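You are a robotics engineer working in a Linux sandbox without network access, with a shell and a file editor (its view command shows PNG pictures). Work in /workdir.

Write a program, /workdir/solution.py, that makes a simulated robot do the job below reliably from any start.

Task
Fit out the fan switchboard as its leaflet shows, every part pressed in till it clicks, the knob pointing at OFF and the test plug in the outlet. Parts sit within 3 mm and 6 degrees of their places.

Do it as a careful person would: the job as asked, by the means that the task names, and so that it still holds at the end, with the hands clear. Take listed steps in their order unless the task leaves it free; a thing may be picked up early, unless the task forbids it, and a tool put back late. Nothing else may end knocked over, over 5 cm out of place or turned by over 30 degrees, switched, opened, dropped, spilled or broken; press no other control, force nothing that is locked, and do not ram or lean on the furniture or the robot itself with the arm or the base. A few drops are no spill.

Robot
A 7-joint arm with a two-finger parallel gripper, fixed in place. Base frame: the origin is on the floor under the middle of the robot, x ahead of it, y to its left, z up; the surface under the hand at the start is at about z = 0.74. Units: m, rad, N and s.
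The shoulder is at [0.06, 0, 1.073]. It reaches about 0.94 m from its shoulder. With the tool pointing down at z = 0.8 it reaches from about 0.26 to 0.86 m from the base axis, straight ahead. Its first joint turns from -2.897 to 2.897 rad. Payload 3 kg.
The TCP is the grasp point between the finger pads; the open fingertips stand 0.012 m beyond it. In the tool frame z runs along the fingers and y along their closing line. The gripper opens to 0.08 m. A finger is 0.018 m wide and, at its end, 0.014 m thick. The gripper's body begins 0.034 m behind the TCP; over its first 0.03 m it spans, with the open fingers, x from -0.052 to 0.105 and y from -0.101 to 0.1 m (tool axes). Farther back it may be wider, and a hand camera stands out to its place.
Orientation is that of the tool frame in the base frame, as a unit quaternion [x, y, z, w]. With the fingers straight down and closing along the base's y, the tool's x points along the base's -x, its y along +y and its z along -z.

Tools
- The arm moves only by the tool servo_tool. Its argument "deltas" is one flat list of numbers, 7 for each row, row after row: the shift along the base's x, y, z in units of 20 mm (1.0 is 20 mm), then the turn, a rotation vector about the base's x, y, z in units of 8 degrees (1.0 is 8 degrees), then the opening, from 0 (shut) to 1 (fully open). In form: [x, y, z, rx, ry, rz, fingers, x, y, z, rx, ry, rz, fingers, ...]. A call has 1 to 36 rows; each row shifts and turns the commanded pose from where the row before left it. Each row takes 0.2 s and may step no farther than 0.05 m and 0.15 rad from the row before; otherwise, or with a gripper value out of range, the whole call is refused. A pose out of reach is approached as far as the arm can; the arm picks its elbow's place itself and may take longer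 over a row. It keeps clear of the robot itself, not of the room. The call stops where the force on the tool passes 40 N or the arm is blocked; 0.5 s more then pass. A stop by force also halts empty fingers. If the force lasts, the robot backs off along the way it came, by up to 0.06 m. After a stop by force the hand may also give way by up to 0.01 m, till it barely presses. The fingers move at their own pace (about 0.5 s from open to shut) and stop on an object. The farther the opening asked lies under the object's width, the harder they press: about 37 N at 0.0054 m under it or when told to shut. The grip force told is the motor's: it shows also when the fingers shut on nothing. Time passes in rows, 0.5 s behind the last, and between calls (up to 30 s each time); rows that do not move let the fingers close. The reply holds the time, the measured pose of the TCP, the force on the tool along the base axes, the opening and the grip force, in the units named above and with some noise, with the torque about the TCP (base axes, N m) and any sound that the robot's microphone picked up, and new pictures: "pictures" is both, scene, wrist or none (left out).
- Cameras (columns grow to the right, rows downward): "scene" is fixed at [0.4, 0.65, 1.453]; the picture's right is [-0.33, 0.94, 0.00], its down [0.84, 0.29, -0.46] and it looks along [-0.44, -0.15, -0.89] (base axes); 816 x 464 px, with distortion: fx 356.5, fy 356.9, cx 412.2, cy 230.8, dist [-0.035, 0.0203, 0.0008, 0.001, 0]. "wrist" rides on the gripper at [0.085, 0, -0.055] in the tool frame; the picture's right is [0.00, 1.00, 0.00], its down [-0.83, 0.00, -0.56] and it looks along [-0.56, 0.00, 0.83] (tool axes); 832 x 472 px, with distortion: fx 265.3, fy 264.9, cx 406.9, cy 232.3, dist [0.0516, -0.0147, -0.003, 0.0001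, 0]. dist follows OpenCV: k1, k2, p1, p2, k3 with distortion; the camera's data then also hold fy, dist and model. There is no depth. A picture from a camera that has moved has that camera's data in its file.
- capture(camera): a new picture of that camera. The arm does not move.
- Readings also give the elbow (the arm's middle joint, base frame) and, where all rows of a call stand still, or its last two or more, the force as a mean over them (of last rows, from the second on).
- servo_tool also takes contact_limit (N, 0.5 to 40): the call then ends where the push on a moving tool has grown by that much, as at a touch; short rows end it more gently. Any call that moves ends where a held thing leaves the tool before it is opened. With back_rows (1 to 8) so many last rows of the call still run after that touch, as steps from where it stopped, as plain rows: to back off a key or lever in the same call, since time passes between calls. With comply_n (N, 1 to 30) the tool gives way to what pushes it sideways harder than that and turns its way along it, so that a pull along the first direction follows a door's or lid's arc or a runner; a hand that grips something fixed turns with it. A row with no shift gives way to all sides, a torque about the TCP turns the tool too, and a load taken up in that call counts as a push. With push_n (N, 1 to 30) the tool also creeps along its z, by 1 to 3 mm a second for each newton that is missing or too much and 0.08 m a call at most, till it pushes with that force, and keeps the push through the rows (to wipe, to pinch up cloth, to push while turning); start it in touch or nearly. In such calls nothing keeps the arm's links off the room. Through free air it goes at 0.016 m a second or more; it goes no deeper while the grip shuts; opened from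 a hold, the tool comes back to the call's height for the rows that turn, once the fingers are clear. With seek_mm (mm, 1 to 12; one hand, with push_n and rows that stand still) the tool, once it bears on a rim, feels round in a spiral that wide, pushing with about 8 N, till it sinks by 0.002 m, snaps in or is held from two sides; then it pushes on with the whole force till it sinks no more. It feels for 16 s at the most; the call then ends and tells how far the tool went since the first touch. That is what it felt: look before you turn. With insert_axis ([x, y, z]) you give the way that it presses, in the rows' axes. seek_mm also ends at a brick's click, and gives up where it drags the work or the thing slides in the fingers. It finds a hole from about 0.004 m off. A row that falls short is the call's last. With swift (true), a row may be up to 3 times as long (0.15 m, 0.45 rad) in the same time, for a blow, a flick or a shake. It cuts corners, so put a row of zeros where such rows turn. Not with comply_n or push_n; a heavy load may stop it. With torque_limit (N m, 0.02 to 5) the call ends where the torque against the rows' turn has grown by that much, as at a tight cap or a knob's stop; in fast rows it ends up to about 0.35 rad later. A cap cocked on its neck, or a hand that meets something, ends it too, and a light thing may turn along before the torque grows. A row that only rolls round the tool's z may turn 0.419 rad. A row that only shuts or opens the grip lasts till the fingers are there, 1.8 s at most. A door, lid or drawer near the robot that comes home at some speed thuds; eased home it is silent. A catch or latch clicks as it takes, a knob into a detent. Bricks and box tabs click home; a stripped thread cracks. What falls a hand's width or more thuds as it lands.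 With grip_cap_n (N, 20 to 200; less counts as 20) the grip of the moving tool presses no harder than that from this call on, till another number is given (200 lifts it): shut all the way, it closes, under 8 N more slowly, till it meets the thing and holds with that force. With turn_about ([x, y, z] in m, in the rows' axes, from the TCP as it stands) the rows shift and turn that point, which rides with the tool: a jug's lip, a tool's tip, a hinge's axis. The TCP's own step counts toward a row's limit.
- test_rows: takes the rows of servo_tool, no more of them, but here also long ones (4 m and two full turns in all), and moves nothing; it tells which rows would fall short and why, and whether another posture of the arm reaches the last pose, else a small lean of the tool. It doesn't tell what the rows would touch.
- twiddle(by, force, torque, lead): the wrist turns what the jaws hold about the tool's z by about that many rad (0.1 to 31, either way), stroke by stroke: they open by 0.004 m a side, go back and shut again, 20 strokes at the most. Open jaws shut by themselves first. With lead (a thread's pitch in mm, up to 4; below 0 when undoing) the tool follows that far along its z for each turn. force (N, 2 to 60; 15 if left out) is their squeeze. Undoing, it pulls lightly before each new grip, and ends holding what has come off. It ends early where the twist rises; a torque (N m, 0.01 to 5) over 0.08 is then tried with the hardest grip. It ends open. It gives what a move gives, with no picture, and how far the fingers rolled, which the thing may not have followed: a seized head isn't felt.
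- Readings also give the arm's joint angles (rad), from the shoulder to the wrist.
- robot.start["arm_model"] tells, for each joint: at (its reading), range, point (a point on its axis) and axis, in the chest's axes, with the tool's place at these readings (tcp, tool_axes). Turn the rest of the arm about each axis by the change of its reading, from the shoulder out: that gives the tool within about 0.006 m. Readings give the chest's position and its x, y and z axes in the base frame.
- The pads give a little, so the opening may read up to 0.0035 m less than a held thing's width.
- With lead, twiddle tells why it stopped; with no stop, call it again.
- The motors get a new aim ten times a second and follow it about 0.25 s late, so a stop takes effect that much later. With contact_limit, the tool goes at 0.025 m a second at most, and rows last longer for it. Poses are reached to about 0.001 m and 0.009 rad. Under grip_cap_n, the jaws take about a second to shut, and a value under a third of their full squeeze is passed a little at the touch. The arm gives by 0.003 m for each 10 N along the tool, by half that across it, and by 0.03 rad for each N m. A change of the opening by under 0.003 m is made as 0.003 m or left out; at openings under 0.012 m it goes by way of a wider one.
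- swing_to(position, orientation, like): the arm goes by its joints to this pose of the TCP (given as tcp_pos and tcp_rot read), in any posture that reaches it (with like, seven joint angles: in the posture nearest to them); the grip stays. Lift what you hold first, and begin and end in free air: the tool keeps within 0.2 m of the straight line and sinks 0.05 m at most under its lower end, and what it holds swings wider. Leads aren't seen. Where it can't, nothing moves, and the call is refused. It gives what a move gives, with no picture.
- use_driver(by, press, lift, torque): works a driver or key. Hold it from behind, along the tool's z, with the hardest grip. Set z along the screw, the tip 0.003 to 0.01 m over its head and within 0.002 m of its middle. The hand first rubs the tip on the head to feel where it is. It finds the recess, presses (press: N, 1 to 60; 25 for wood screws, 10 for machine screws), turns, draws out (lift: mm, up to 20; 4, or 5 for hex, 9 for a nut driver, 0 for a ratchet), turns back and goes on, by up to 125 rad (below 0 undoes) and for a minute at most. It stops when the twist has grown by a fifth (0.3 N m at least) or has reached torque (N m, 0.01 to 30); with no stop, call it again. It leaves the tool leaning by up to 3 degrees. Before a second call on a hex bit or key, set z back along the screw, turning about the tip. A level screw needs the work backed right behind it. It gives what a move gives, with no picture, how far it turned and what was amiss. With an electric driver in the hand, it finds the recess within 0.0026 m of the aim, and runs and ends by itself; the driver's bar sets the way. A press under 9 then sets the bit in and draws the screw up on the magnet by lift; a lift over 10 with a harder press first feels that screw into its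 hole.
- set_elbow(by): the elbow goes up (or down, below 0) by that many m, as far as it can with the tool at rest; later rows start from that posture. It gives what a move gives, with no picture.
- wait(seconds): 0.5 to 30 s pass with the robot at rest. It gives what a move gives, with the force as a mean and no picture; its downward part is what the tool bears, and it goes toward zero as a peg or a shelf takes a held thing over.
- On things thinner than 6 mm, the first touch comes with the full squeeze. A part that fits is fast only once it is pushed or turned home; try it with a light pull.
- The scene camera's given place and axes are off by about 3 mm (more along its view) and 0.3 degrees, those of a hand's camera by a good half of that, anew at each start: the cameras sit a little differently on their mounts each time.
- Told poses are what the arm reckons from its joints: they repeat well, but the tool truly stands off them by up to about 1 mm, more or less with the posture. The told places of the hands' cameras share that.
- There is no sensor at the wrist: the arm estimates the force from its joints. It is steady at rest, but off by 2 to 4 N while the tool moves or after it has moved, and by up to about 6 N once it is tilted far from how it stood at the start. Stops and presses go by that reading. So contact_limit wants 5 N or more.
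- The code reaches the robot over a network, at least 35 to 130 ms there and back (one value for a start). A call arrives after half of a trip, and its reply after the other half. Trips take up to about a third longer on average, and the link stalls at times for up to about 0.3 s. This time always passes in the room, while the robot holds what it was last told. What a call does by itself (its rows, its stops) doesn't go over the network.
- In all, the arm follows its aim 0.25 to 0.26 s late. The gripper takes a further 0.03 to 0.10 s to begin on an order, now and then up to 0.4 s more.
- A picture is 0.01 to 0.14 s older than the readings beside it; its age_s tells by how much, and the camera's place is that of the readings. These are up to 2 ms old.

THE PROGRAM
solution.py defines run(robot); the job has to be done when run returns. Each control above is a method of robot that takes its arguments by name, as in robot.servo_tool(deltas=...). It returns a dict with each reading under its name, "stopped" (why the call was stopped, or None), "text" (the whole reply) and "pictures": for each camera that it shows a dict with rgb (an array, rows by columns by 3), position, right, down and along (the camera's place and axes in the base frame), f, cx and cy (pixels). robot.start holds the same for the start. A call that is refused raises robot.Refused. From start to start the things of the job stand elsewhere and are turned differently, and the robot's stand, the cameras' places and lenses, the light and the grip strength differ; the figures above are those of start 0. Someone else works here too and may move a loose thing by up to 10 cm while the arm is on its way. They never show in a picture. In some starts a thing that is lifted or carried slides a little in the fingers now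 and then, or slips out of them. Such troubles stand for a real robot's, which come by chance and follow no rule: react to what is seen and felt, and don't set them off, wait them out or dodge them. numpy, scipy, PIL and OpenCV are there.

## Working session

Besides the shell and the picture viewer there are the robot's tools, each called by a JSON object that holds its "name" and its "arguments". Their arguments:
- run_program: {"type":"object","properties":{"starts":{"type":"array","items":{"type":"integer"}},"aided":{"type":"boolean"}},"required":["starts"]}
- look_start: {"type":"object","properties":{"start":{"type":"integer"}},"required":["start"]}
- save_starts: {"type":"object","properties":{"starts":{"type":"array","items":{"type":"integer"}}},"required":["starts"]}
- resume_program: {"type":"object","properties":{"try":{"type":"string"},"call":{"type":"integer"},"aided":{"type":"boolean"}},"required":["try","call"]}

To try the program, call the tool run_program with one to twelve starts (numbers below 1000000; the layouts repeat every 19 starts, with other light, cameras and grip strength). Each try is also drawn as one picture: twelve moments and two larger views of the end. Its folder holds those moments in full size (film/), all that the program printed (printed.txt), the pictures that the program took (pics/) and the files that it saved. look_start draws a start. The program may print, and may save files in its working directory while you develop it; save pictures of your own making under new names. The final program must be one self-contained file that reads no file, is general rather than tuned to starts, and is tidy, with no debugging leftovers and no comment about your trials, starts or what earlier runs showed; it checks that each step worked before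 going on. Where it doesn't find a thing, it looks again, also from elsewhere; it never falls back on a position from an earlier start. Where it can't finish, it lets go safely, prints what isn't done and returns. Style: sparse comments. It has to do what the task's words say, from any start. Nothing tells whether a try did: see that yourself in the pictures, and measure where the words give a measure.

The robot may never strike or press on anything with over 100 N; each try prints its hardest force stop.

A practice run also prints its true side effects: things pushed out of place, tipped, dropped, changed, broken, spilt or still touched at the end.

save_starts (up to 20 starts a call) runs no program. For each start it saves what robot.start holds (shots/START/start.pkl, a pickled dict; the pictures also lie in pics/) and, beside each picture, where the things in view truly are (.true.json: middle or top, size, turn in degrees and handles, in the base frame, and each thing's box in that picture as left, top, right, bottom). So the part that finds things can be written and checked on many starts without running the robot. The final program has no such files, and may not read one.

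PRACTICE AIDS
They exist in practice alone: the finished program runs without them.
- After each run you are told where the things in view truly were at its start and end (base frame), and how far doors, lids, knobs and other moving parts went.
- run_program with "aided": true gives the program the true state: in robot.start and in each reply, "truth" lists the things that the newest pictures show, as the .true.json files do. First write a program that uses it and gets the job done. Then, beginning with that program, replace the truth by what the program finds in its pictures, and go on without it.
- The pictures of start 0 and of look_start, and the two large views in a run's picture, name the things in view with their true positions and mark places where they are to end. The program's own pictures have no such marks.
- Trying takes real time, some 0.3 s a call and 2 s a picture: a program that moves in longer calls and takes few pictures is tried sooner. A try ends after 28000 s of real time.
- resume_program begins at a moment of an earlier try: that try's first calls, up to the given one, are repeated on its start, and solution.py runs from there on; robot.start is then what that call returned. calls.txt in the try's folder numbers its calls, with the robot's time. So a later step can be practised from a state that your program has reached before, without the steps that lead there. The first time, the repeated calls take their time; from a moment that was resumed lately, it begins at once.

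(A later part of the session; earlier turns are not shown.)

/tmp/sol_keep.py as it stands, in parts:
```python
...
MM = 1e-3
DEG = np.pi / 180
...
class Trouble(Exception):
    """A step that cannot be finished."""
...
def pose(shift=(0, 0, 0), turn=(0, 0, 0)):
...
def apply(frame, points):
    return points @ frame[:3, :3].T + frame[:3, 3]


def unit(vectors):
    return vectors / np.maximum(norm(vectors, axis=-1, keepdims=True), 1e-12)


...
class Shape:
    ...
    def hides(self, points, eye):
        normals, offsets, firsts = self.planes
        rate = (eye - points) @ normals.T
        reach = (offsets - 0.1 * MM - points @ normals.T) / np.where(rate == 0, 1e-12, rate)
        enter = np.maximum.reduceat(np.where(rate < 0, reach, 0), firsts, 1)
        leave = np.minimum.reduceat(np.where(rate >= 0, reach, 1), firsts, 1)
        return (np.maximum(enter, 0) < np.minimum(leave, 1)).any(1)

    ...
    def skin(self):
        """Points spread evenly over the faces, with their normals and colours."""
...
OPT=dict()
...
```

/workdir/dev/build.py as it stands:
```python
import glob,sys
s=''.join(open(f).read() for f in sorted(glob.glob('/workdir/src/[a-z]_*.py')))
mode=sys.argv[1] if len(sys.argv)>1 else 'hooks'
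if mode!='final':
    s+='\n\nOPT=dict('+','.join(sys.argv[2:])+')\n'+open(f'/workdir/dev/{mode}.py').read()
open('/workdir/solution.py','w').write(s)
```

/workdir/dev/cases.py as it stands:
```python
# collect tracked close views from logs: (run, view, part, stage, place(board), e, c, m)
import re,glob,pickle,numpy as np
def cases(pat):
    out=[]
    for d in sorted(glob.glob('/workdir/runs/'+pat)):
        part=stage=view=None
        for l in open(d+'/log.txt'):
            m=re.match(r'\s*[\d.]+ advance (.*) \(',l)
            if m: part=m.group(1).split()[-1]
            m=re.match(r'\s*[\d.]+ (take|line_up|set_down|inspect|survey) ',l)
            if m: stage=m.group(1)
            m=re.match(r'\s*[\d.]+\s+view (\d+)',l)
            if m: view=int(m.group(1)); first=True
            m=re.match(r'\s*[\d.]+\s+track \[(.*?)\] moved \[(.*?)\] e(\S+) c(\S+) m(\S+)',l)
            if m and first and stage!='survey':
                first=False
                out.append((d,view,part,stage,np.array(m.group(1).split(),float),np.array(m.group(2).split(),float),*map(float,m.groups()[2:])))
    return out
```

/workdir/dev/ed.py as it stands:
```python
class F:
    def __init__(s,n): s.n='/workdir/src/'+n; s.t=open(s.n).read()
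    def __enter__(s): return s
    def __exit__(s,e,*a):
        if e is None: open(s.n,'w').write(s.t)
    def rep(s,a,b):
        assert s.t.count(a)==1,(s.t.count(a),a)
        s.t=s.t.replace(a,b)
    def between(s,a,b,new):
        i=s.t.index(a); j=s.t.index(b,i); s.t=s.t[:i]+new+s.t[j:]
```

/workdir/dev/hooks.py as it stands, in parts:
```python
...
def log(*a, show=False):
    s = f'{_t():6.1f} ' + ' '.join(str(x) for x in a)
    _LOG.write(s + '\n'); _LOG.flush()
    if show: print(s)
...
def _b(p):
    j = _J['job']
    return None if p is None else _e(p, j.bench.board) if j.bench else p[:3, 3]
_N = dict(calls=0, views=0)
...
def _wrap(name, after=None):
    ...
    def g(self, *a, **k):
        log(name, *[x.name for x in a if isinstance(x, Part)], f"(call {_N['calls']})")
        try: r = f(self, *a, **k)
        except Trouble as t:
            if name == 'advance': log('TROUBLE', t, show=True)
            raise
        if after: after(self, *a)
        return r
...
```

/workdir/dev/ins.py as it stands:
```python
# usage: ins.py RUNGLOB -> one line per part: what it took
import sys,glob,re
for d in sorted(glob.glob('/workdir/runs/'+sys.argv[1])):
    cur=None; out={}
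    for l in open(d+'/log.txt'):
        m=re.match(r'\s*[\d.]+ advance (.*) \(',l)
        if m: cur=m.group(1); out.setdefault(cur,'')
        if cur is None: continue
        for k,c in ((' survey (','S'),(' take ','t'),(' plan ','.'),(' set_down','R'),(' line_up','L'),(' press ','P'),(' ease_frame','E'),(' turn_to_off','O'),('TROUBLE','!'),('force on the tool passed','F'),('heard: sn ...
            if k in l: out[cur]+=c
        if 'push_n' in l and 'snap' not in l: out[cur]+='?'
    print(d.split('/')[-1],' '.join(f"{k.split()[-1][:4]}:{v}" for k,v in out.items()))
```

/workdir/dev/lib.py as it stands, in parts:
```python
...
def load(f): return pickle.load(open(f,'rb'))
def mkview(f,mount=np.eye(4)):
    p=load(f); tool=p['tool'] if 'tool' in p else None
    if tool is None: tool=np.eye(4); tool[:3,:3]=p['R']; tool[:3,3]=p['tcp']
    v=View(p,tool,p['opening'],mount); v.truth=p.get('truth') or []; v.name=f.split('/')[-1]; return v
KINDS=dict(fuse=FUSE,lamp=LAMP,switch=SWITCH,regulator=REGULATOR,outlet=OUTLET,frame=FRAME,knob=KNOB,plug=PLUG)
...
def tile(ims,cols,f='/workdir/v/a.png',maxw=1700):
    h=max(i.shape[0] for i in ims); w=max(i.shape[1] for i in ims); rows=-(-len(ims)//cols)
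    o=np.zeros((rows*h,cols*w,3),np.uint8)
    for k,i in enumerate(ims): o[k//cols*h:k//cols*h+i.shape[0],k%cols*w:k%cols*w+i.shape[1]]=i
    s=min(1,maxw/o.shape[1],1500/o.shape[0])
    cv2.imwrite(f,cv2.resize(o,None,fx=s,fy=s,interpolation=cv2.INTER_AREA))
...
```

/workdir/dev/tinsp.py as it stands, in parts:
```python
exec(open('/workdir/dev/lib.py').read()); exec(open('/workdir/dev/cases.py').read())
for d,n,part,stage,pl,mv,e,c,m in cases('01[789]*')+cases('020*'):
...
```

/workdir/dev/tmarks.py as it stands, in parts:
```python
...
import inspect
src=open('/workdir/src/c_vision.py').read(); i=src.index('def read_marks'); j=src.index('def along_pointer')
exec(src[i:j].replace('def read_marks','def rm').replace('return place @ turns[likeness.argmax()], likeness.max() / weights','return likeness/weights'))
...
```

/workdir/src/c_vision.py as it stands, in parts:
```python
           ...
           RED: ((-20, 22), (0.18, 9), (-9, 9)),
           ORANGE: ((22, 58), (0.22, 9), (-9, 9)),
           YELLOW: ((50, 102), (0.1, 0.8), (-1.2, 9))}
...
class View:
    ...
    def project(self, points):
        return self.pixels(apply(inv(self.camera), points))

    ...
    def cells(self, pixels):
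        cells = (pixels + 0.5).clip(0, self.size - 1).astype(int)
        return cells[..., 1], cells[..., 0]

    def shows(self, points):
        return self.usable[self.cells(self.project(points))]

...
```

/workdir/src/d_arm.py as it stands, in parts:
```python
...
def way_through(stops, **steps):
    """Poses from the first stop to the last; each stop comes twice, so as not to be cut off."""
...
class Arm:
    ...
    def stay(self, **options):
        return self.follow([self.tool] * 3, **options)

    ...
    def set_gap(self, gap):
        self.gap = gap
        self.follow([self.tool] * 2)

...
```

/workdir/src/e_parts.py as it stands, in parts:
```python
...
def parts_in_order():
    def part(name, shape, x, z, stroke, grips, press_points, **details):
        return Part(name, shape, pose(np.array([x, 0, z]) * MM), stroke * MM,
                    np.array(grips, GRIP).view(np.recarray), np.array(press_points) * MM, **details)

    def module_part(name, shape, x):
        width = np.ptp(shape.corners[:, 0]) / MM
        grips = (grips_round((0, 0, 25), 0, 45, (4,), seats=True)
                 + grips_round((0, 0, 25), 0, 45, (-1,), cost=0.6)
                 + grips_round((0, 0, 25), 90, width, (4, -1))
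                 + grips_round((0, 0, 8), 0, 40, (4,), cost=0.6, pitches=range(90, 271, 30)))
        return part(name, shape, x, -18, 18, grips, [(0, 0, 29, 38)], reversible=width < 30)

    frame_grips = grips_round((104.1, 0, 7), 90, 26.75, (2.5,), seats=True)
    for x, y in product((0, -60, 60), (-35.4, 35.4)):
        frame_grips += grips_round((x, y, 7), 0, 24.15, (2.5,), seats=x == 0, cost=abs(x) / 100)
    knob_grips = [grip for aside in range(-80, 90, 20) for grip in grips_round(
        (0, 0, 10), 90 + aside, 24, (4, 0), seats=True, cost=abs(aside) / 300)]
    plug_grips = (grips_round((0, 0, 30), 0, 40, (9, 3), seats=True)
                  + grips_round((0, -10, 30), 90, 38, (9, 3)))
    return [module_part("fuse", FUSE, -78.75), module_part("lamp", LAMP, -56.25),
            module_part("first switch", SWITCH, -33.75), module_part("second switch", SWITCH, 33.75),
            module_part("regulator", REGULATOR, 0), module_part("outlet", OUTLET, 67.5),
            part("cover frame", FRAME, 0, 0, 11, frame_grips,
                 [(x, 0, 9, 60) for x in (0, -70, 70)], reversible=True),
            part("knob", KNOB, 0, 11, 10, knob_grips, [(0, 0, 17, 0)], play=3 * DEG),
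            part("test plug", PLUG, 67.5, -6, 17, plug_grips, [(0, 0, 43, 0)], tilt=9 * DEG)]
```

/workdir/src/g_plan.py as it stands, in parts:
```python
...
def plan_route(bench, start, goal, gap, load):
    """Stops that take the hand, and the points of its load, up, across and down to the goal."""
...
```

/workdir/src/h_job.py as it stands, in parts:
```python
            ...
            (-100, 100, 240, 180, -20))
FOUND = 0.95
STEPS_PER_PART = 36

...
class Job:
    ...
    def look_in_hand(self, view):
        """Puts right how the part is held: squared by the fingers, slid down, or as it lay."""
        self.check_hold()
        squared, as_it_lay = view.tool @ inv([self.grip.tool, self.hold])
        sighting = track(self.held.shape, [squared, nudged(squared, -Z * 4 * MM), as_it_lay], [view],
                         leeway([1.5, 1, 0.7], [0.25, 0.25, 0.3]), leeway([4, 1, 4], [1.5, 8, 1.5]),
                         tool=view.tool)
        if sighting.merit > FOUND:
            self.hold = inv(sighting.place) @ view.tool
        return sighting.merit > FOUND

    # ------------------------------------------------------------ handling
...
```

```bash
cd /workdir; export OMP_NUM_THREADS=1; cat > dev/tmerit.py <<'EOF'
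import sys
exec(open('/workdir/dev/cases.py').read())
C=[c for p in sys.argv[1:] for c in cases(p)]
for part in ('fuse','lamp','switch','regulator','outlet','frame','knob','plug'):
    for st in ('take','line_up','inspect'):
        r=[(c[6]+c[7]+0.4*(c[8]-.3)*(c[8]!=0),c) for c in C if c[2]==part and c[3]==st]
        r.sort(key=lambda a:a[0])
        print(f'{part:9s} {st:8s} n{len(r):3d} med {r[len(r)//2][0]:.2f} |',' '.join(f"{c[0][-11:].replace('_start',':').strip('/')}#{c[1]} {m:.2f}(e{c[6]:.2f} c{c[7]:.2f})" for m,c in r[:4]))
EOF
python3 dev/tmerit.py '02[2-9]*' '020_start1[2-6]' '019_start[178]*' '018_start[124]' '017*'
```

```text
fuse      take     n 51 med 1.42 | 018:4#9 -0.74(e0.07 c-0.81) 022:20#92 -0.65(e0.09 c-0.74) 022:22#9 -0.46(e0.17 c-0.63) 020:16#9 0.01(e0.24 c-0.23)
fuse      line_up  n 29 med 1.57 | 022:37#10 1.34(e0.40 c0.94) 019:11#10 1.45(e0.52 c0.93) 023:26#10 1.47(e0.58 c0.89) 023:30#12 1.47(e0.54 c0.93)
fuse      inspect  n 31 med 1.52 | 020:16#19 1.30(e0.52 c0.78) 022:37#12 1.35(e0.56 c0.79) 019:7#11 1.41(e0.59 c0.82) 022:37#11 1.45(e0.60 c0.85)
lamp      take     n 35 med 1.66 | 020:12#12 -0.91(e0.04 c-0.95) 023:29#12 1.46(e0.87 c0.59) 022:24#12 1.47(e0.73 c0.74) 019:7#12 1.48(e0.82 c0.66)
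lamp      line_up  n 29 med 1.67 | 018:4#23 1.50(e0.55 c0.95) 020:16#21 1.52(e0.57 c0.95) 018:2#13 1.53(e0.61 c0.92) 017:0#15 1.56(e0.61 c0.95)
lamp      inspect  n 32 med 1.63 | 018:2#14 1.46(e0.57 c0.89) 018:4#24 1.46(e0.52 c0.94) 023:25#18 1.48(e0.55 c0.93) 023:28#14 1.48(e0.61 c0.87)
switch    take     n 61 med 1.64 | 019:8#29 1.37(e0.49 c0.88) 019:7#15 1.44(e0.57 c0.87) 018:4#28 1.47(e0.63 c0.84) 023:29#15 1.48(e0.64 c0.84)
switch    line_up  n 58 med 1.65 | 019:7#19 1.43(e0.61 c0.82) 022:24#16 1.44(e0.57 c0.87) 019:7#16 1.49(e0.72 c0.77) 019:8#33 1.49(e0.58 c0.91)
switch    inspect  n 58 med 1.62 | 019:8#31 1.42(e0.53 c0.89) 023:29#17 1.43(e0.51 c0.92) 023:29#20 1.43(e0.51 c0.92) 019:8#34 1.44(e0.53 c0.91)
regulator take     n 34 med 1.79 | 019:7#29 1.43(e0.90 c0.42) 019:7#25 1.46(e0.92 c0.50) 020:15#21 1.58(e0.67 c0.73) 022:19#25 1.58(e0.87 c0.57)
regulator line_up  n 33 med 1.51 | 020:15#22 1.17(e0.25 c0.92) 020:16#31 1.28(e0.36 c0.92) 018:2#22 1.33(e0.50 c0.89) 019:7#26 1.43(e0.70 c0.73)
regulator inspect  n 39 med 1.67 | 019:7#28 1.41(e0.89 c0.41) 019:7#24 1.42(e0.90 c0.41) 023:26#23 1.45(e0.77 c0.53) 019:7#27 1.47(e0.94 c0.49)
outlet    take     n 31 med 2.06 | 022:21#33 1.88(e0.78 c0.86) 020:12#32 1.93(e0.88 c0.81) 022:37#26 1.93(e0.79 c0.91) 023:31#24 1.94(e0.87 c0.83)
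outlet    line_up  n 29 med 1.58 | 022:24#25 1.37(e0.48 c0.89) 020:14#25 1.41(e0.64 c0.77) 022:36#37 1.45(e0.55 c0.90) 022:22#34 1.46(e0.55 c0.91)
outlet    inspect  n 29 med 1.92 | 023:25#30 1.81(e0.81 c0.77) 020:16#40 1.81(e0.77 c0.80) 022:24#26 1.85(e0.79 c0.83) 022:37#28 1.87(e0.77 c0.86)
frame     take     n 30 med 1.83 | 023:30#29 0.69(e0.45 c0.24) 019:7#35 1.63(e0.67 c0.96) 023:27#27 1.68(e0.74 c0.94) 023:26#27 1.73(e0.77 c0.96)
frame     line_up  n 29 med 1.64 | 019:8#42 1.40(e0.47 c0.93) 022:24#28 1.45(e0.70 c0.75) 023:27#28 1.53(e0.60 c0.93) 019:7#36 1.53(e0.60 c0.93)
frame     inspect  n 70 med 1.73 | 020:12#38 0.99(e0.43 c0.56) 022:21#39 1.33(e0.75 c0.58) 022:24#29 1.37(e0.77 c0.60) 018:2#41 1.46(e0.73 c0.73)
knob      take     n 31 med 1.75 | 023:27#32 -0.92(e0.03 c-0.93) 023:29#31 1.56(e0.83 c0.54) 022:22#41 1.57(e0.76 c0.67) 022:24#31 1.59(e0.90 c0.53)
knob      line_up  n 29 med 1.55 | 022:22#44 1.06(e0.57 c0.49) 022:36#45 1.09(e0.62 c0.47) 017:3#41 1.20(e0.73 c0.39) 023:29#32 1.36(e0.56 c0.80)
knob      inspect  n 30 med 1.83 | 022:36#46 1.50(e0.68 c0.67) 019:7#43 1.67(e0.69 c0.74) 022:19#38 1.68(e0.73 c0.78) 017:3#42 1.69(e0.83 c0.65)
plug      take     n 62 med 1.73 | 022:19#47 0.91(e0.29 c0.54) 022:19#41 1.22(e0.62 c0.60) 023:29#37 1.22(e0.83 c0.26) 017:0#38 1.26(e0.63 c0.63)
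plug      line_up  n 29 med 1.32 | 022:21#47 1.18(e0.63 c0.55) 022:22#47 1.19(e0.55 c0.64) 022:24#37 1.19(e0.63 c0.56) 022:37#37 1.22(e0.65 c0.57)
plug      inspect  n 29 med 1.73 | 023:29#65 1.47(e0.87 c0.40) 022:36#51 1.52(e0.87 c0.41) 023:25#40 1.61(e0.80 c0.58) 018:1#40 1.62(e0.83 c0.54)
```

```bash
cd /workdir; export OMP_NUM_THREADS=1; cat > dev/thue.py <<'EOF'
exec(open('/workdir/dev/lib.py').read()); exec(open('/workdir/dev/cases.py').read())
def tints(v):
    red, green, blue = cv2.split(np.log(cv2.GaussianBlur(v.rgb, (0, 0), 0.8) + 6))
    tints = np.dstack([red - green, blue - green, (red + green + blue) / 3])
    some = tints[v.usable][::11]
    greenness = np.minimum(-some[:, 0], 0.05 - some[:, 1])
    mat = np.median(some[greenness >= np.percentile(greenness, 94)], 0)
    for _ in range(3): mat = np.median(some[norm(some[:, :2] - mat[:2], axis=1) < 0.08], 0)
    warm, cool, lightness = cv2.split(tints - mat - np.float32([0.21, 0.13, 0]))
    return (np.arctan2(-cool, warm) / DEG + 90) % 360 - 90, np.hypot(warm, cool), lightness
want,stages=sys.argv[1],sys.argv[2].split(',')
seen=set()
for d,n,part,stage,pl,mv,e,c,m in [c for p in sys.argv[3:] for c in cases(p)]:
    if part!=want or stage not in stages or e<.5 or (d,stage) in seen: continue
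    seen.add((d,stage))
    p=load(d+f'/v{n:03d}.pkl'); v=mkview(d+f'/v{n:03d}.pkl',p['mount']); K=KINDS[part]
    place=p['board']@pose(pl[:3]*MM,pl[3:]*DEG)
    pts,nr,col=K.skin; P=apply(place,pts); f=(unit(v.eye-P)*(nr@place[:3,:3].T)).sum(1)
    ok=(f>.25)&v.shows(P)&(col==col[0])&~K.hides(pts,apply(inv(place),v.eye)); cl=v.cells(v.project(P[ok]))
    h,s,l=(a[cl] for a in tints(v))
    print(d[-11:],n,stage[:4],f'c{c:.2f}','hue',np.percentile(h,[15,50,85]).round(),'str',np.percentile(s,[15,50,85]).round(2),'light',np.percentile(l,[15,50,85]).round(2))
EOF
python3 dev/thue.py plug take,line_up '02[23]*'; python3 dev/thue.py knob line_up '02[23]*'
```

```text
022_start19 39 take c0.64 hue [53. 55. 56.] str [0.95 1.05 1.1 ] light [-0.91 -0.51 -0.05]
022_start19 56 line c0.76 hue [29. 45. 53.] str [0.46 0.76 0.99] light [-0.63 -0.56 -0.1 ]
022_start21 44 take c0.73 hue [33. 43. 56.] str [0.47 0.62 1.13] light [-0.67  0.04  0.23]
022_start21 47 line c0.55 hue [42. 54. 60.] str [0.63 0.96 1.15] light [-0.65 -0.37 -0.23]
022_start22 46 take c0.74 hue [46. 51. 57.] str [0.78 0.91 1.18] light [-0.47 -0.2  -0.03]
022_start22 47 line c0.64 hue [21. 41. 55.] str [0.35 0.65 1.11] light [-0.67 -0.58 -0.13]
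022_start23 45 take c0.69 hue [47. 49. 57.] str [0.82 0.87 1.11] light [-0.39 -0.07  0.3 ]
022_start23 48 line c0.69 hue [40. 51. 56.] str [0.6  0.95 1.15] light [-0.44 -0.24 -0.19]
022_start24 34 take c0.74 hue [43. 47. 56.] str [0.61 0.69 1.19] light [-0.68 -0.27  0.26]
022_start24 37 line c0.56 hue [48. 57. 57.] str [0.82 0.89 1.07] light [-0.75 -0.4  -0.1 ]
022_start36 47 take c0.74 hue [38. 50. 56.] str [0.64 0.91 1.16] light [-0.65 -0.03  0.16]
022_start36 50 line c0.57 hue [42. 54. 59.] str [0.71 1.02 1.11] light [-0.68 -0.35 -0.1 ]
022_start37 36 take c0.76 hue [47. 52. 54.] str [0.82 0.93 1.  ] light [-0.67 -0.39 -0.18]
022_start37 37 line c0.57 hue [15. 47. 56.] str [0.47 0.89 1.17] light [-0.58 -0.42 -0.3 ]
023_start20 36 take c0.77 hue [35. 53. 55.] str [0.6  1.02 1.07] light [-0.23 -0.08  0.17]
023_start20 39 line c0.66 hue [39. 50. 57.] str [0.53 0.83 1.08] light [-0.41 -0.3  -0.22]
023_start25 38 take c0.71 hue [40. 48. 57.] str [0.38 0.61 1.12] light [-0.82  0.02  0.26]
023_start25 39 line c0.56 hue [42. 54. 59.] str [0.67 1.   1.1 ] light [-0.63 -0.32 -0.16]
023_start26 34 take c0.74 hue [44. 52. 55.] str [0.78 0.99 1.13] light [-0.3  -0.08  0.16]
023_start26 37 line c0.51 hue [35. 52. 61.] str [0.55 0.97 1.25] light [-0.45 -0.15 -0.08]
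023_start27 43 take c0.72 hue [45. 49. 58.] str [0.74 0.88 1.17] light [-0.46 -0.08  0.27]
023_start27 44 line c0.69 hue [37. 47. 56.] str [0.55 0.82 1.1 ] light [-0.54 -0.38 -0.26]
023_start28 34 take c0.64 hue [49. 54. 58.] str [0.82 0.97 1.03] light [-0.2  -0.03  0.04]
023_start28 37 line c0.58 hue [45. 54. 58.] str [0.77 1.04 1.14] light [-0.64 -0.32 -0.2 ]
023_start29 34 take c0.77 hue [45. 49. 55.] str [0.73 0.84 1.1 ] light [-0.63 -0.19 -0.1 ]
023_start29 64 line c0.54 hue [23. 45. 57.] str [0.25 0.72 1.13] light [-0.51 -0.43  0.02]
023_start30 45 take c0.73 hue [37. 48. 57.] str [0.6  0.83 1.11] light [-0.54 -0.12  0.19]
023_start30 46 line c0.62 hue [38. 49. 57.] str [0.55 0.85 1.17] light [-0.42 -0.3  -0.26]
023_start31 34 take c0.79 hue [33. 43. 53.] str [0.4  0.63 1.04] light [-0.59  0.05  0.33]
023_start31 35 line c0.56 hue [43. 54. 59.] str [0.74 1.02 1.1 ] light [-0.59 -0.38 -0.18]
022_start19 37 line c0.77 hue [19. 56. 64.] str [0.03 0.08 0.12] light [0.08 0.2  0.49]
022_start21 42 line c0.80 hue [ 37.  54. 105.] str [0.03 0.03 0.08] light [0.15 0.31 0.52]
022_start22 44 line c0.49 hue [-3. 57. 65.] str [0.01 0.13 0.2 ] light [-0.05  0.08  0.4 ]
022_start23 42 line c0.88 hue [ 41.  53. 248.] str [0.04 0.07 0.12] light [0.4  0.51 0.96]
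022_start24 32 line c0.89 hue [ 21.  42. 134.] str [0.02 0.06 0.09] light [0.33 0.47 0.63]
022_start36 45 line c0.47 hue [ 47.  57. 105.] str [0.01 0.1  0.19] light [-0.11  0.02  0.6 ]
022_start37 34 line c0.89 hue [-73.  43. 207.] str [0.04 0.06 0.09] light [0.28 0.42 0.68]
023_start20 34 line c0.78 hue [ 77. 100. 148.] str [0.02 0.04 0.08] light [0.03 0.21 0.31]
023_start25 36 line c0.79 hue [31. 40. 48.] str [0.05 0.07 0.11] light [0.11 0.36 0.55]
023_start26 32 line c0.86 hue [ 38.  51. 235.] str [0.05 0.08 0.11] light [0.22 0.35 0.65]
023_start27 41 line c0.85 hue [  2.  20. 230.] str [0.03 0.04 0.07] light [0.51 0.73 0.97]
023_start28 32 line c0.87 hue [10. 22. 32.] str [0.05 0.06 0.09] light [0.32 0.53 0.72]
023_start29 32 line c0.80 hue [ 4. 22. 40.] str [0.04 0.05 0.09] light [0.14 0.3  0.53]
023_start30 43 line c0.76 hue [-33.  50.  58.] str [0.03 0.08 0.14] light [0.1  0.21 0.55]
023_start31 32 line c0.81 hue [52. 60. 69.] str [0.04 0.06 0.11] light [0.2  0.39 0.55]
```

```bash
cd /workdir; cat > /tmp/e.py <<'EOF'
exec(open('/workdir/dev/ed.py').read())
with F('c_vision.py') as f:
    f.rep("ORANGE: ((22, 58), (0.22, 9), (-9, 9)),", "ORANGE: ((18, 65), (0.25, 9), (-9, 9)),")
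with F('h_job.py') as f:
    f.rep('''        if sighting.merit > FOUND:
            self.hold = inv(sighting.place) @ view.tool
        return sighting.merit > FOUND
''', '''        if sighting.merit > FOUND_IN_HAND:
            self.hold = inv(sighting.place) @ view.tool
        return sighting.merit > FOUND_IN_HAND
''')
    f.rep("FOUND = 0.95\n", "FOUND, FOUND_IN_HAND = 0.95, 0.8\n")
EOF
python3 /tmp/e.py; cat >> dev/hooks.py <<'EOF'
if OPT.get('DROP'):
    _go = Job.go; _rng = np.random.default_rng(); _drops = {}
    def _g(self, goal):
        if self.held and _drops.get(self.held.name, 0) < OPT.get('MAXD', 1) and _rng.random() < OPT['DROP']:
            _drops[self.held.name] = _drops.get(self.held.name, 0) + 1
            load = apply(inv(self.hold), np.vstack([self.held.shape.skin[0], self.held.shape.corners]))
            way = way_through([self.arm.tool, *plan_route(self.bench, self.arm.tool, goal, self.arm.gap, load)])
            k = int(_rng.integers(0, max(1, min(len(way) - 2, 14))))
            rows = self.arm.rows(way[:k + 3]); wide = min(1, (self.arm.opening + 0.01) / 0.08)
            for i in range(k, len(rows) // 7): rows[7 * i + 6] = wide
            self.arm.state = self.arm.robot.servo_tool(deltas=rows); _N['calls'] += 1
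            log('   DROPPED', self.held.name, 'row', k, _b(self.arm.tool))
            self.arm.stay() if 0 else None
            self.arm.gap = wide * 0.08; self.arm.stay(); self.arm.set_gap(0)
            raise Trouble('practice drop')
        return _go(self, goal)
    Job.go = _g
EOF
sed -i "s/if name == 'advance': log('TROUBLE', t, show=True)/if name == 'advance': log('TROUBLE', t, show='practice' not in str(t))/" dev/hooks.py; sed -i "s/('left the tool','v')/('left the tool','v'),('DROPPED','D')/" dev/ins.py; python3 dev/build.py hooks DROP=0.8
```

```text
(no output)
```

{"name": "run_program", "arguments": {"starts": [100,101,102,103], "aided": true}}

```text
start 100: the program ran to its end; ended at 1555 s after 715 calls; force stops 1, the hardest at 40 N; side effects: none; picture: runs/024_start100/film.png
truly, at the start (base frame, m): black fuse module middle [0.53, 0.095, 0.758], turned -22.0 degrees; red lamp module middle [0.529, 0.325, 0.755], turned -2.0 degrees; white switch module middle [0.495, 0.177, 0.756], turned 127.0 degrees; grey regulator module middle [0.628, -0.012, 0.759], turned 82.0 degrees; white switch module middle [0.481, 0.351, 0.756], turned 158.0 degrees; white outlet module middle [0.726, 0.373, 0.754], turned -47.0 degrees; cover frame middle [0.764, 0.183, 0.745], turned -88.0 degrees; speed knob middle [0.481, 0.258, 0.749], turned 68.0 degrees; orange test plug middle [0.786, 0.013, 0.762], turned 165.0 degrees
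truly, at the end (base frame, m): black fuse module middle [0.615, 0.244, 0.78], turned 90.0 degrees; red lamp module middle [0.615, 0.221, 0.778], turned 90.0 degrees; white switch module middle [0.615, 0.199, 0.778], turned 90.0 degrees; grey regulator module middle [0.615, 0.165, 0.782], turned -90.0 degrees; white switch module middle [0.615, 0.131, 0.778], turned 90.0 degrees; white outlet module middle [0.615, 0.098, 0.777], turned -90.0 degrees; cover frame middle [0.615, 0.165, 0.785], turned 90.0 degrees; speed knob middle [0.615, 0.165, 0.8], turned -90.0 degrees; orange test plug middle [0.616, 0.097, 0.796], turned -90.0 degrees; switchboard leaflet middle [0.943, 0.159, 0.873], turned -93.0 degrees; red t-shirt middle [0.612, -0.208, 0.757], its own corners (two of the hem, then the upper outer ends) [[0.708, -0.267, 0.757], [0.649, -0.122, 0.753], [0.437, -0.155, 0.761], [0.481, -0.247, 0.784]], the middle of its top edge [0.565, -0.248, 0.741], 36% lying open; yellow scrap tray middle [0.545, 0.485, 0.752], turned -90.0 degrees
  64.1 TROUBLE the fuse has left the fingers
 186.6 TROUBLE the fuse is not to be seen
 240.5 TROUBLE the fuse is not to be seen
 294.0 TROUBLE the fuse is not to be seen
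 345.9 TROUBLE the fuse is not to be seen
 404.4 TROUBLE the fuse is not to be seen
 457.1 TROUBLE the fuse is not to be seen
 512.0 TROUBLE the fuse is not to be seen
 566.0 TROUBLE the fuse is not to be seen
 622.4 TROUBLE the fuse is not to be seen
1097.6 TROUBLE the arm was stopped on its way
All parts have clicked home.
1554.5 end {'calls': 715, 'views': 195}

start 101: the program ran to its end; ended at 1008 s after 697 calls; force stops 0; side effects: sb switch on the floor; picture: runs/024_start101/film.png
truly, at the start (base frame, m): black fuse module middle [0.163, 0.317, 0.758], turned 137.0 degrees; red lamp module middle [0.485, 0.499, 0.755], turned 81.0 degrees; white switch module middle [0.228, 0.297, 0.756], turned -5.0 degrees; grey regulator module middle [0.282, 0.25, 0.759], turned -175.0 degrees; white switch module middle [0.142, 0.404, 0.756], turned 57.0 degrees; white outlet module middle [0.042, 0.5, 0.754], turned 125.0 degrees; cover frame middle [0.347, 0.597, 0.745], turned -34.0 degrees; speed knob middle [0.19, 0.673, 0.749], turned -73.0 degrees; orange test plug middle [0.396, 0.375, 0.761], turned 143.0 degrees; red t-shirt middle [0.509, 0.215, 0.757], its own corners (two of the hem, then the upper outer ends) [[0.619, 0.241, 0.757], [0.474, 0.302, 0.753], [0.348, 0.128, 0.761], [0.444, 0.095, 0.784]], the middle of its top edge [0.504, 0.154, 0.741], 36% lying open
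truly, at the end (base frame, m): black fuse module middle [0.192, 0.537, 0.78], turned -45.0 degrees; red lamp module middle [0.208, 0.521, 0.778], turned 135.0 degrees; grey regulator module middle [0.282, 0.25, 0.759], turned -175.0 degrees; white switch module middle [0.224, 0.505, 0.778], turned 135.0 degrees; white outlet module middle [0.042, 0.5, 0.754], turned 125.0 degrees; cover frame middle [0.347, 0.597, 0.745], turned -34.0 degrees; speed knob middle [0.19, 0.673, 0.749], turned -73.0 degrees; orange test plug middle [0.396, 0.375, 0.761], turned 143.0 degrees; cracked impeller middle [0.09, 0.787, 0.756], turned -45.0 degrees; switchboard leaflet middle [0.48, 0.75, 0.873], turned -46.0 degrees; yellow scrap tray middle [-0.028, 0.658, 0.752], turned -45.0 degrees; exhaust fan leaflet middle [0.112, 1.046, 0.873], turned -45.0 degrees; white grille middle [-0.159, 0.774, 0.822], turned -45.0 degrees
 428.9 TROUBLE the hand finds no way to take the second switch
 473.3 TROUBLE the second switch is not to be seen
 499.1 TROUBLE the hand finds no way to take the second switch
 525.9 TROUBLE the hand finds no way to take the second switch
 547.2 TROUBLE the second switch is not to be seen
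 565.0 TROUBLE the hand finds no way to take the second switch
 585.3 TROUBLE the second switch is not to be seen
 603.4 TROUBLE the second switch is not to be seen
 621.4 TROUBLE the hand finds no way to take the second switch
 644.8 TROUBLE the hand finds no way to take the second switch
 669.0 TROUBLE the second switch is not to be seen
 690.6 TROUBLE the second switch is not to be seen
 709.7 TROUBLE the second switch is not to be seen
 727.8 TROUBLE the hand finds no way to take the second switch
 750.3 TROUBLE the hand finds no way to take the second switch
 771.3 TROUBLE the hand finds no way to take the second switch
 793.7 TROUBLE the second switch is not to be seen
 813.4 TROUBLE the hand finds no way to take the second switch
 844.9 TROUBLE the hand finds no way to take the second switch
 894.0 TROUBLE the hand finds no way to take the second switch
 942.4 TROUBLE the second switch is not to be seen
 986.9 TROUBLE the second switch is not to be seen
Stopped: the second switch is not to be seen.
Not fitted: second switch, regulator, outlet, cover frame, knob, test plug.
1008.2 end {'calls': 697, 'views': 121}

start 102: the program ran to its end; ended at 1540 s after 679 calls; force stops 0; side effects: none; picture: runs/024_start102/film.png
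truly, at the start (base frame, m): black fuse module middle [0.479, 0.341, 0.758], turned -164.0 degrees; red lamp module middle [0.275, 0.381, 0.755], turned 43.0 degrees; white switch module middle [0.344, 0.353, 0.756], turned -53.0 degrees; grey regulator module middle [0.439, 0.23, 0.759], turned -103.0 degrees; white switch module middle [0.39, 0.289, 0.756], turned -25.0 degrees; white outlet module middle [0.198, 0.477, 0.754], turned -118.0 degrees; cover frame middle [0.412, 0.654, 0.745], turned -50.0 degrees; speed knob middle [0.278, 0.629, 0.749], turned -135.0 degrees; orange test plug middle [0.589, 0.513, 0.763], turned 104.0 degrees; red t-shirt middle [0.651, 0.215, 0.757], its own corners (two of the hem, then the upper outer ends) [[0.76, 0.241, 0.757], [0.616, 0.302, 0.753], [0.489, 0.128, 0.761], [0.585, 0.095, 0.784]], the middle of its top edge [0.646, 0.154, 0.741], 36% lying open
truly, at the end (base frame, m): black fuse module middle [0.385, 0.483, 0.78], turned -51.0 degrees; red lamp module middle [0.275, 0.381, 0.755], turned 43.0 degrees; white outlet module middle [0.198, 0.477, 0.754], turned -118.0 degrees; cover frame middle [0.412, 0.654, 0.745], turned -50.0 degrees; speed knob middle [0.278, 0.629, 0.749], turned -135.0 degrees; orange test plug middle [0.589, 0.513, 0.763], turned 104.0 degrees; cracked impeller middle [0.232, 0.787, 0.756], turned -45.0 degrees; switchboard leaflet middle [0.603, 0.733, 0.873], turned -41.0 degrees; yellow scrap tray middle [0.113, 0.658, 0.752], turned -45.0 degrees; white grille middle [-0.018, 0.774, 0.822], turned -45.0 degrees; exhaust fan leaflet middle [0.254, 1.046, 0.873], turned -45.0 degrees
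  55.6 TROUBLE the fuse is not where it was
 145.9 TROUBLE the fuse is not to be seen
 192.5 TROUBLE the fuse is not to be seen
 241.5 TROUBLE the fuse is not to be seen
 289.5 TROUBLE the fuse is not to be seen
 371.1 TROUBLE the hand finds no way to take the fuse
 407.8 TROUBLE the fuse is not to be seen
 457.1 TROUBLE the fuse is not to be seen
 505.6 TROUBLE the fuse is not to be seen
 553.0 TROUBLE the fuse is not to be seen
 600.7 TROUBLE the fuse is not to be seen
 647.5 TROUBLE the fuse is not to be seen
 693.7 TROUBLE the fuse is not to be seen
 742.7 TROUBLE the fuse is not to be seen
 788.7 TROUBLE the fuse is not to be seen
 834.2 TROUBLE the fuse is not to be seen
 881.8 TROUBLE the fuse is not to be seen
 927.0 TROUBLE the fuse is not to be seen
 973.2 TROUBLE the fuse is not to be seen
1020.7 TROUBLE the fuse is not to be seen
1065.9 TROUBLE the fuse is not to be seen
1142.5 TROUBLE the hand finds no way to take the fuse
1177.4 TROUBLE the fuse is not to be seen
1225.2 TROUBLE the fuse is not to be seen
1303.7 TROUBLE the fingers met something on the way to the fuse
1331.3 TROUBLE the fuse is not to be seen
1376.8 TROUBLE the fuse is not to be seen
1424.6 TROUBLE the fuse is not to be seen
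1473.2 TROUBLE the fuse is not to be seen
Stopped: the fuse is not to be seen.
Not fitted: fuse, lamp, first switch, second switch, regulator, outlet, cover frame, knob, test plug.
1540.1 end {'calls': 679, 'views': 223}

start 103: the program ran to its end; ended at 964 s after 489 calls; force stops 1, the hardest at 40 N; side effects: none; picture: runs/024_start103/film.png
truly, at the start (base frame, m): black fuse module middle [0.426, 0.271, 0.758], turned 26.0 degrees; red lamp module middle [0.419, 0.122, 0.755], turned 81.0 degrees; white switch module middle [0.394, 0.191, 0.756], turned 128.0 degrees; grey regulator module middle [0.598, 0.051, 0.759], turned -114.0 degrees; white switch module middle [0.393, 0.434, 0.756], turned -61.0 degrees; white outlet module middle [0.446, 0.361, 0.754], turned 112.0 degrees; cover frame middle [0.712, 0.307, 0.745], turned -97.0 degrees; speed knob middle [0.529, 0.41, 0.749], turned 84.0 degrees; orange test plug middle [0.724, 0.1, 0.763], turned 59.0 degrees; yellow scrap tray middle [0.495, 0.535, 0.752], turned -90.0 degrees; white grille middle [0.485, 0.71, 0.822], turned -90.0 degrees
truly, at the end (base frame, m): black fuse module middle [0.565, 0.294, 0.781], turned 90.0 degrees; red lamp module middle [0.565, 0.271, 0.778], turned 90.0 degrees; white switch module middle [0.565, 0.249, 0.778], turned -90.0 degrees; grey regulator module middle [0.565, 0.215, 0.782], turned -90.0 degrees; white switch module middle [0.565, 0.181, 0.778], turned -90.0 degrees; white outlet module middle [0.565, 0.147, 0.777], turned -90.0 degrees; cover frame middle [0.565, 0.215, 0.785], turned 90.0 degrees; speed knob middle [0.565, 0.215, 0.8], turned -90.0 degrees; orange test plug middle [0.566, 0.148, 0.796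], turned -90.0 degrees; red t-shirt middle [0.562, -0.158, 0.757], its own corners (two of the hem, then the upper outer ends) [[0.658, -0.217, 0.757], [0.599, -0.072, 0.753], [0.387, -0.105, 0.761], [0.431, -0.197, 0.784]], the middle of its top edge [0.515, -0.198, 0.741], 36% lying open; switchboard leaflet middle [0.911, 0.223, 0.873], turned -87.0 degrees; yellow scrap tray middle [0.495, 0.535, 0.752], turned -90.0 degrees
All parts have clicked home.
 963.9 end {'calls': 489, 'views': 119}
```

```bash
cd /workdir; python3 dev/ins.py '024*' | cut -c1-400; grep -h DROPPED runs/024*/log.txt | cut -c1-110; export OMP_NUM_THREADS=1; cat > dev/crop.py <<'EOF'
# usage: crop.py RUN namepart v1 v2 ... : crops round the true place of that thing
exec(open('/workdir/dev/lib.py').read())
ims=[]
for spec in sys.argv[1:]:
    run,name,vs=spec.split(':'); R=glob.glob('/workdir/runs/'+run)[0]+'/'
    for n in map(int,vs.split(',')):
        p=load(R+f'v{n:03d}.pkl'); v=mkview(R+f'v{n:03d}.pkl',p['mount'])
        ts=[t for t in v.truth if name in t['name']]
        if not ts: print(n,'not in view'); continue
        for t in ts:
            c=np.array(t['centre']); print(run,n,t['name'],(apply(inv(p['board']),c)*1000).round(1),{k:t[k] for k in t if k not in('name','centre','box')})
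            u=v.project(c).astype(int); r=int(265*0.06/norm(c-v.eye))
            im=cv2.getRectSubPix(v.rgb.astype(np.uint8),(2*r,2*r),tuple(map(float,u)))[::-1,::-1,::-1]
            ims.append(cv2.resize(im,(300,300),interpolation=cv2.INTER_CUBIC))
tile(ims,min(len(ims),5),maxw=1500)
EOF
grep -n "survey\|not to be" runs/024_start100/log.txt | head -12; grep -A30 DROPPED runs/024_start100/log.txt | grep view | head -8;  grep -A30 DROPPED runs/024_start102/log.txt | grep view | head -8
```

```text
024_start100 fuse:St.v!St.Rt..D!S!S!S!S!S!S!S!S!S!St.L* lamp:t.D!St.Rt...L* swit:t.D!St.L* swit:t.D!St.L* regu:t.D!St.v!St.L* outl:t.D!St.L* fram:t.D!St.LEPF* knob:t.L* plug:t.RD!St.Rt..Rt.Rt..L*
024_start101 fuse:St.D!St.Rt.L* lamp:t.D!St.L* swit:t.D!St.L* swit:St.RD~!Stt!S!Stt!Stt!S!Stt!S!S!Stt!Stt!S!S!S!Stt!Stt!Stt!S!Stt!Stt!Stt!S!S!
024_start102 fuse:St.!St.D!S!S!S!S!St.t!S!S!S!S!S!S!S!S!S!S!S!S!S!S!S!St.t!S!S!St.!S!S!S!S!S
024_start103 fuse:St.D!St.Rt..L* lamp:t.LF* swit:t.D!St.Rt.L* swit:t.Rt.RD!St.Rt.Rt..L* regu:t.D!St.L* outl:t.D!St.L* fram:t.D!St.LP* knob:t.D!St.L* plug:t.D!St.Rt...Rt..L*
 154.6    DROPPED fuse row 9 [ -78.9    0.4   53.3 -180.    -0.4    0. ]
 731.8    DROPPED lamp row 12 [ -57.4   -0.7   65.8 -179.8   -0.3    0.2]
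 857.7    DROPPED first switch row 7 [-67.5 -29.1  65.8 177.9  23.5  -0.2]
 941.7    DROPPED second switch row 0 [-170.6  -89.2   65.1  179.7   -1.7   -0.1]
1035.0    DROPPED regulator row 1 [177.7  14.2  40.1  11.9 179.4  -0.2]
1183.5    DROPPED outlet row 9 [-113.9   72.2   66.1 -174.2  -44.4    0.9]
1261.1    DROPPED cover frame row 0 [-122.8  145.1   47.9 -129.2  124.9    0.2]
1398.9    DROPPED test plug row 7 [  80.2  -56.    62.3 -139.3   97.7   15.5]
  65.3    DROPPED fuse row 6 [ -59.3  -24.8   52.4 -179.4   -0.9   -0.1]
 174.0    DROPPED lamp row 8 [-56.5  -0.1  65.2 180.    0.5   0.2]
 256.7    DROPPED first switch row 7 [ -34.3   -0.3   64.7 -179.5   -0.2   -0.5]
 397.9    DROPPED second switch row 6 [  24.   -66.7   64.4 -173.4  -48.     0.1]
 114.8    DROPPED fuse row 12 [ -30.8  -18.1   53.4 -176.    36.5   -0.3]
  63.1    DROPPED fuse row 8 [ -77.1  -14.7   53.9 -179.6   10.9   -0.3]
 216.0    DROPPED first switch row 8 [ -33.9    0.7   64.5 -179.6    0.5   -0.1]
 352.4    DROPPED second switch row 6 [   8.9 -123.7   28.8  178.2   12.4  -10.7]
 501.3    DROPPED regulator row 6 [   0.1    0.7   64.9 -179.4    0.5   -0.3]
 579.8    DROPPED outlet row 3 [-122.3 -111.    66.   179.6   -7.7   -0.8]
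 662.6    DROPPED cover frame row 1 [-195.9  160.4   58.2  118.8 -134.7    0.2]
 752.8    DROPPED knob row 12 [-97.7 -17.8  59.5 151.5 -95.3  -1.1]
 833.5    DROPPED test plug row 0 [114.4 159.9  64.3 172.5 -48.1   5. ]
5:   3.6 survey (call 2)
51:  65.2 survey (call 30)
124: 157.9 survey (call 75)
156: 186.6 TROUBLE the fuse is not to be seen
159: 186.6 survey (call 96)
191: 240.5 TROUBLE the fuse is not to be seen
194: 240.5 survey (call 117)
226: 294.0 TROUBLE the fuse is not to be seen
229: 294.0 survey (call 138)
261: 345.9 TROUBLE the fuse is not to be seen
264: 345.9 survey (call 159)
296: 404.4 TROUBLE the fuse is not to be seen
 163.4   view 21
 167.9   view 22
 171.4   view 23
 175.1   view 24
 179.4   view 25
 182.5   view 26
 186.6   view 27
 740.1   view 95
 122.9   view 18
 127.4   view 19
 131.0   view 20
 134.6   view 21
 139.2   view 22
 142.1   view 23
 145.9   view 24
```

```bash
cd /workdir && wc -l src/*.py && cat dev/build.py
```

```text
   64 src/a_base.py
  189 src/b_shapes.py
  365 src/c_vision.py
  119 src/d_arm.py
   83 src/e_parts.py
  153 src/f_bench.py
  109 src/g_plan.py
  392 src/h_job.py
 1474 total
import glob,sys
s=''.join(open(f).read() for f in sorted(glob.glob('/workdir/src/[a-z]_*.py')))
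mode=sys.argv[1] if len(sys.argv)>1 else 'hooks'
if mode!='final':
    s+='\n\nOPT=dict('+','.join(sys.argv[2:])+')\n'+open(f'/workdir/dev/{mode}.py').read()
open('/workdir/solution.py','w').write(s)
```

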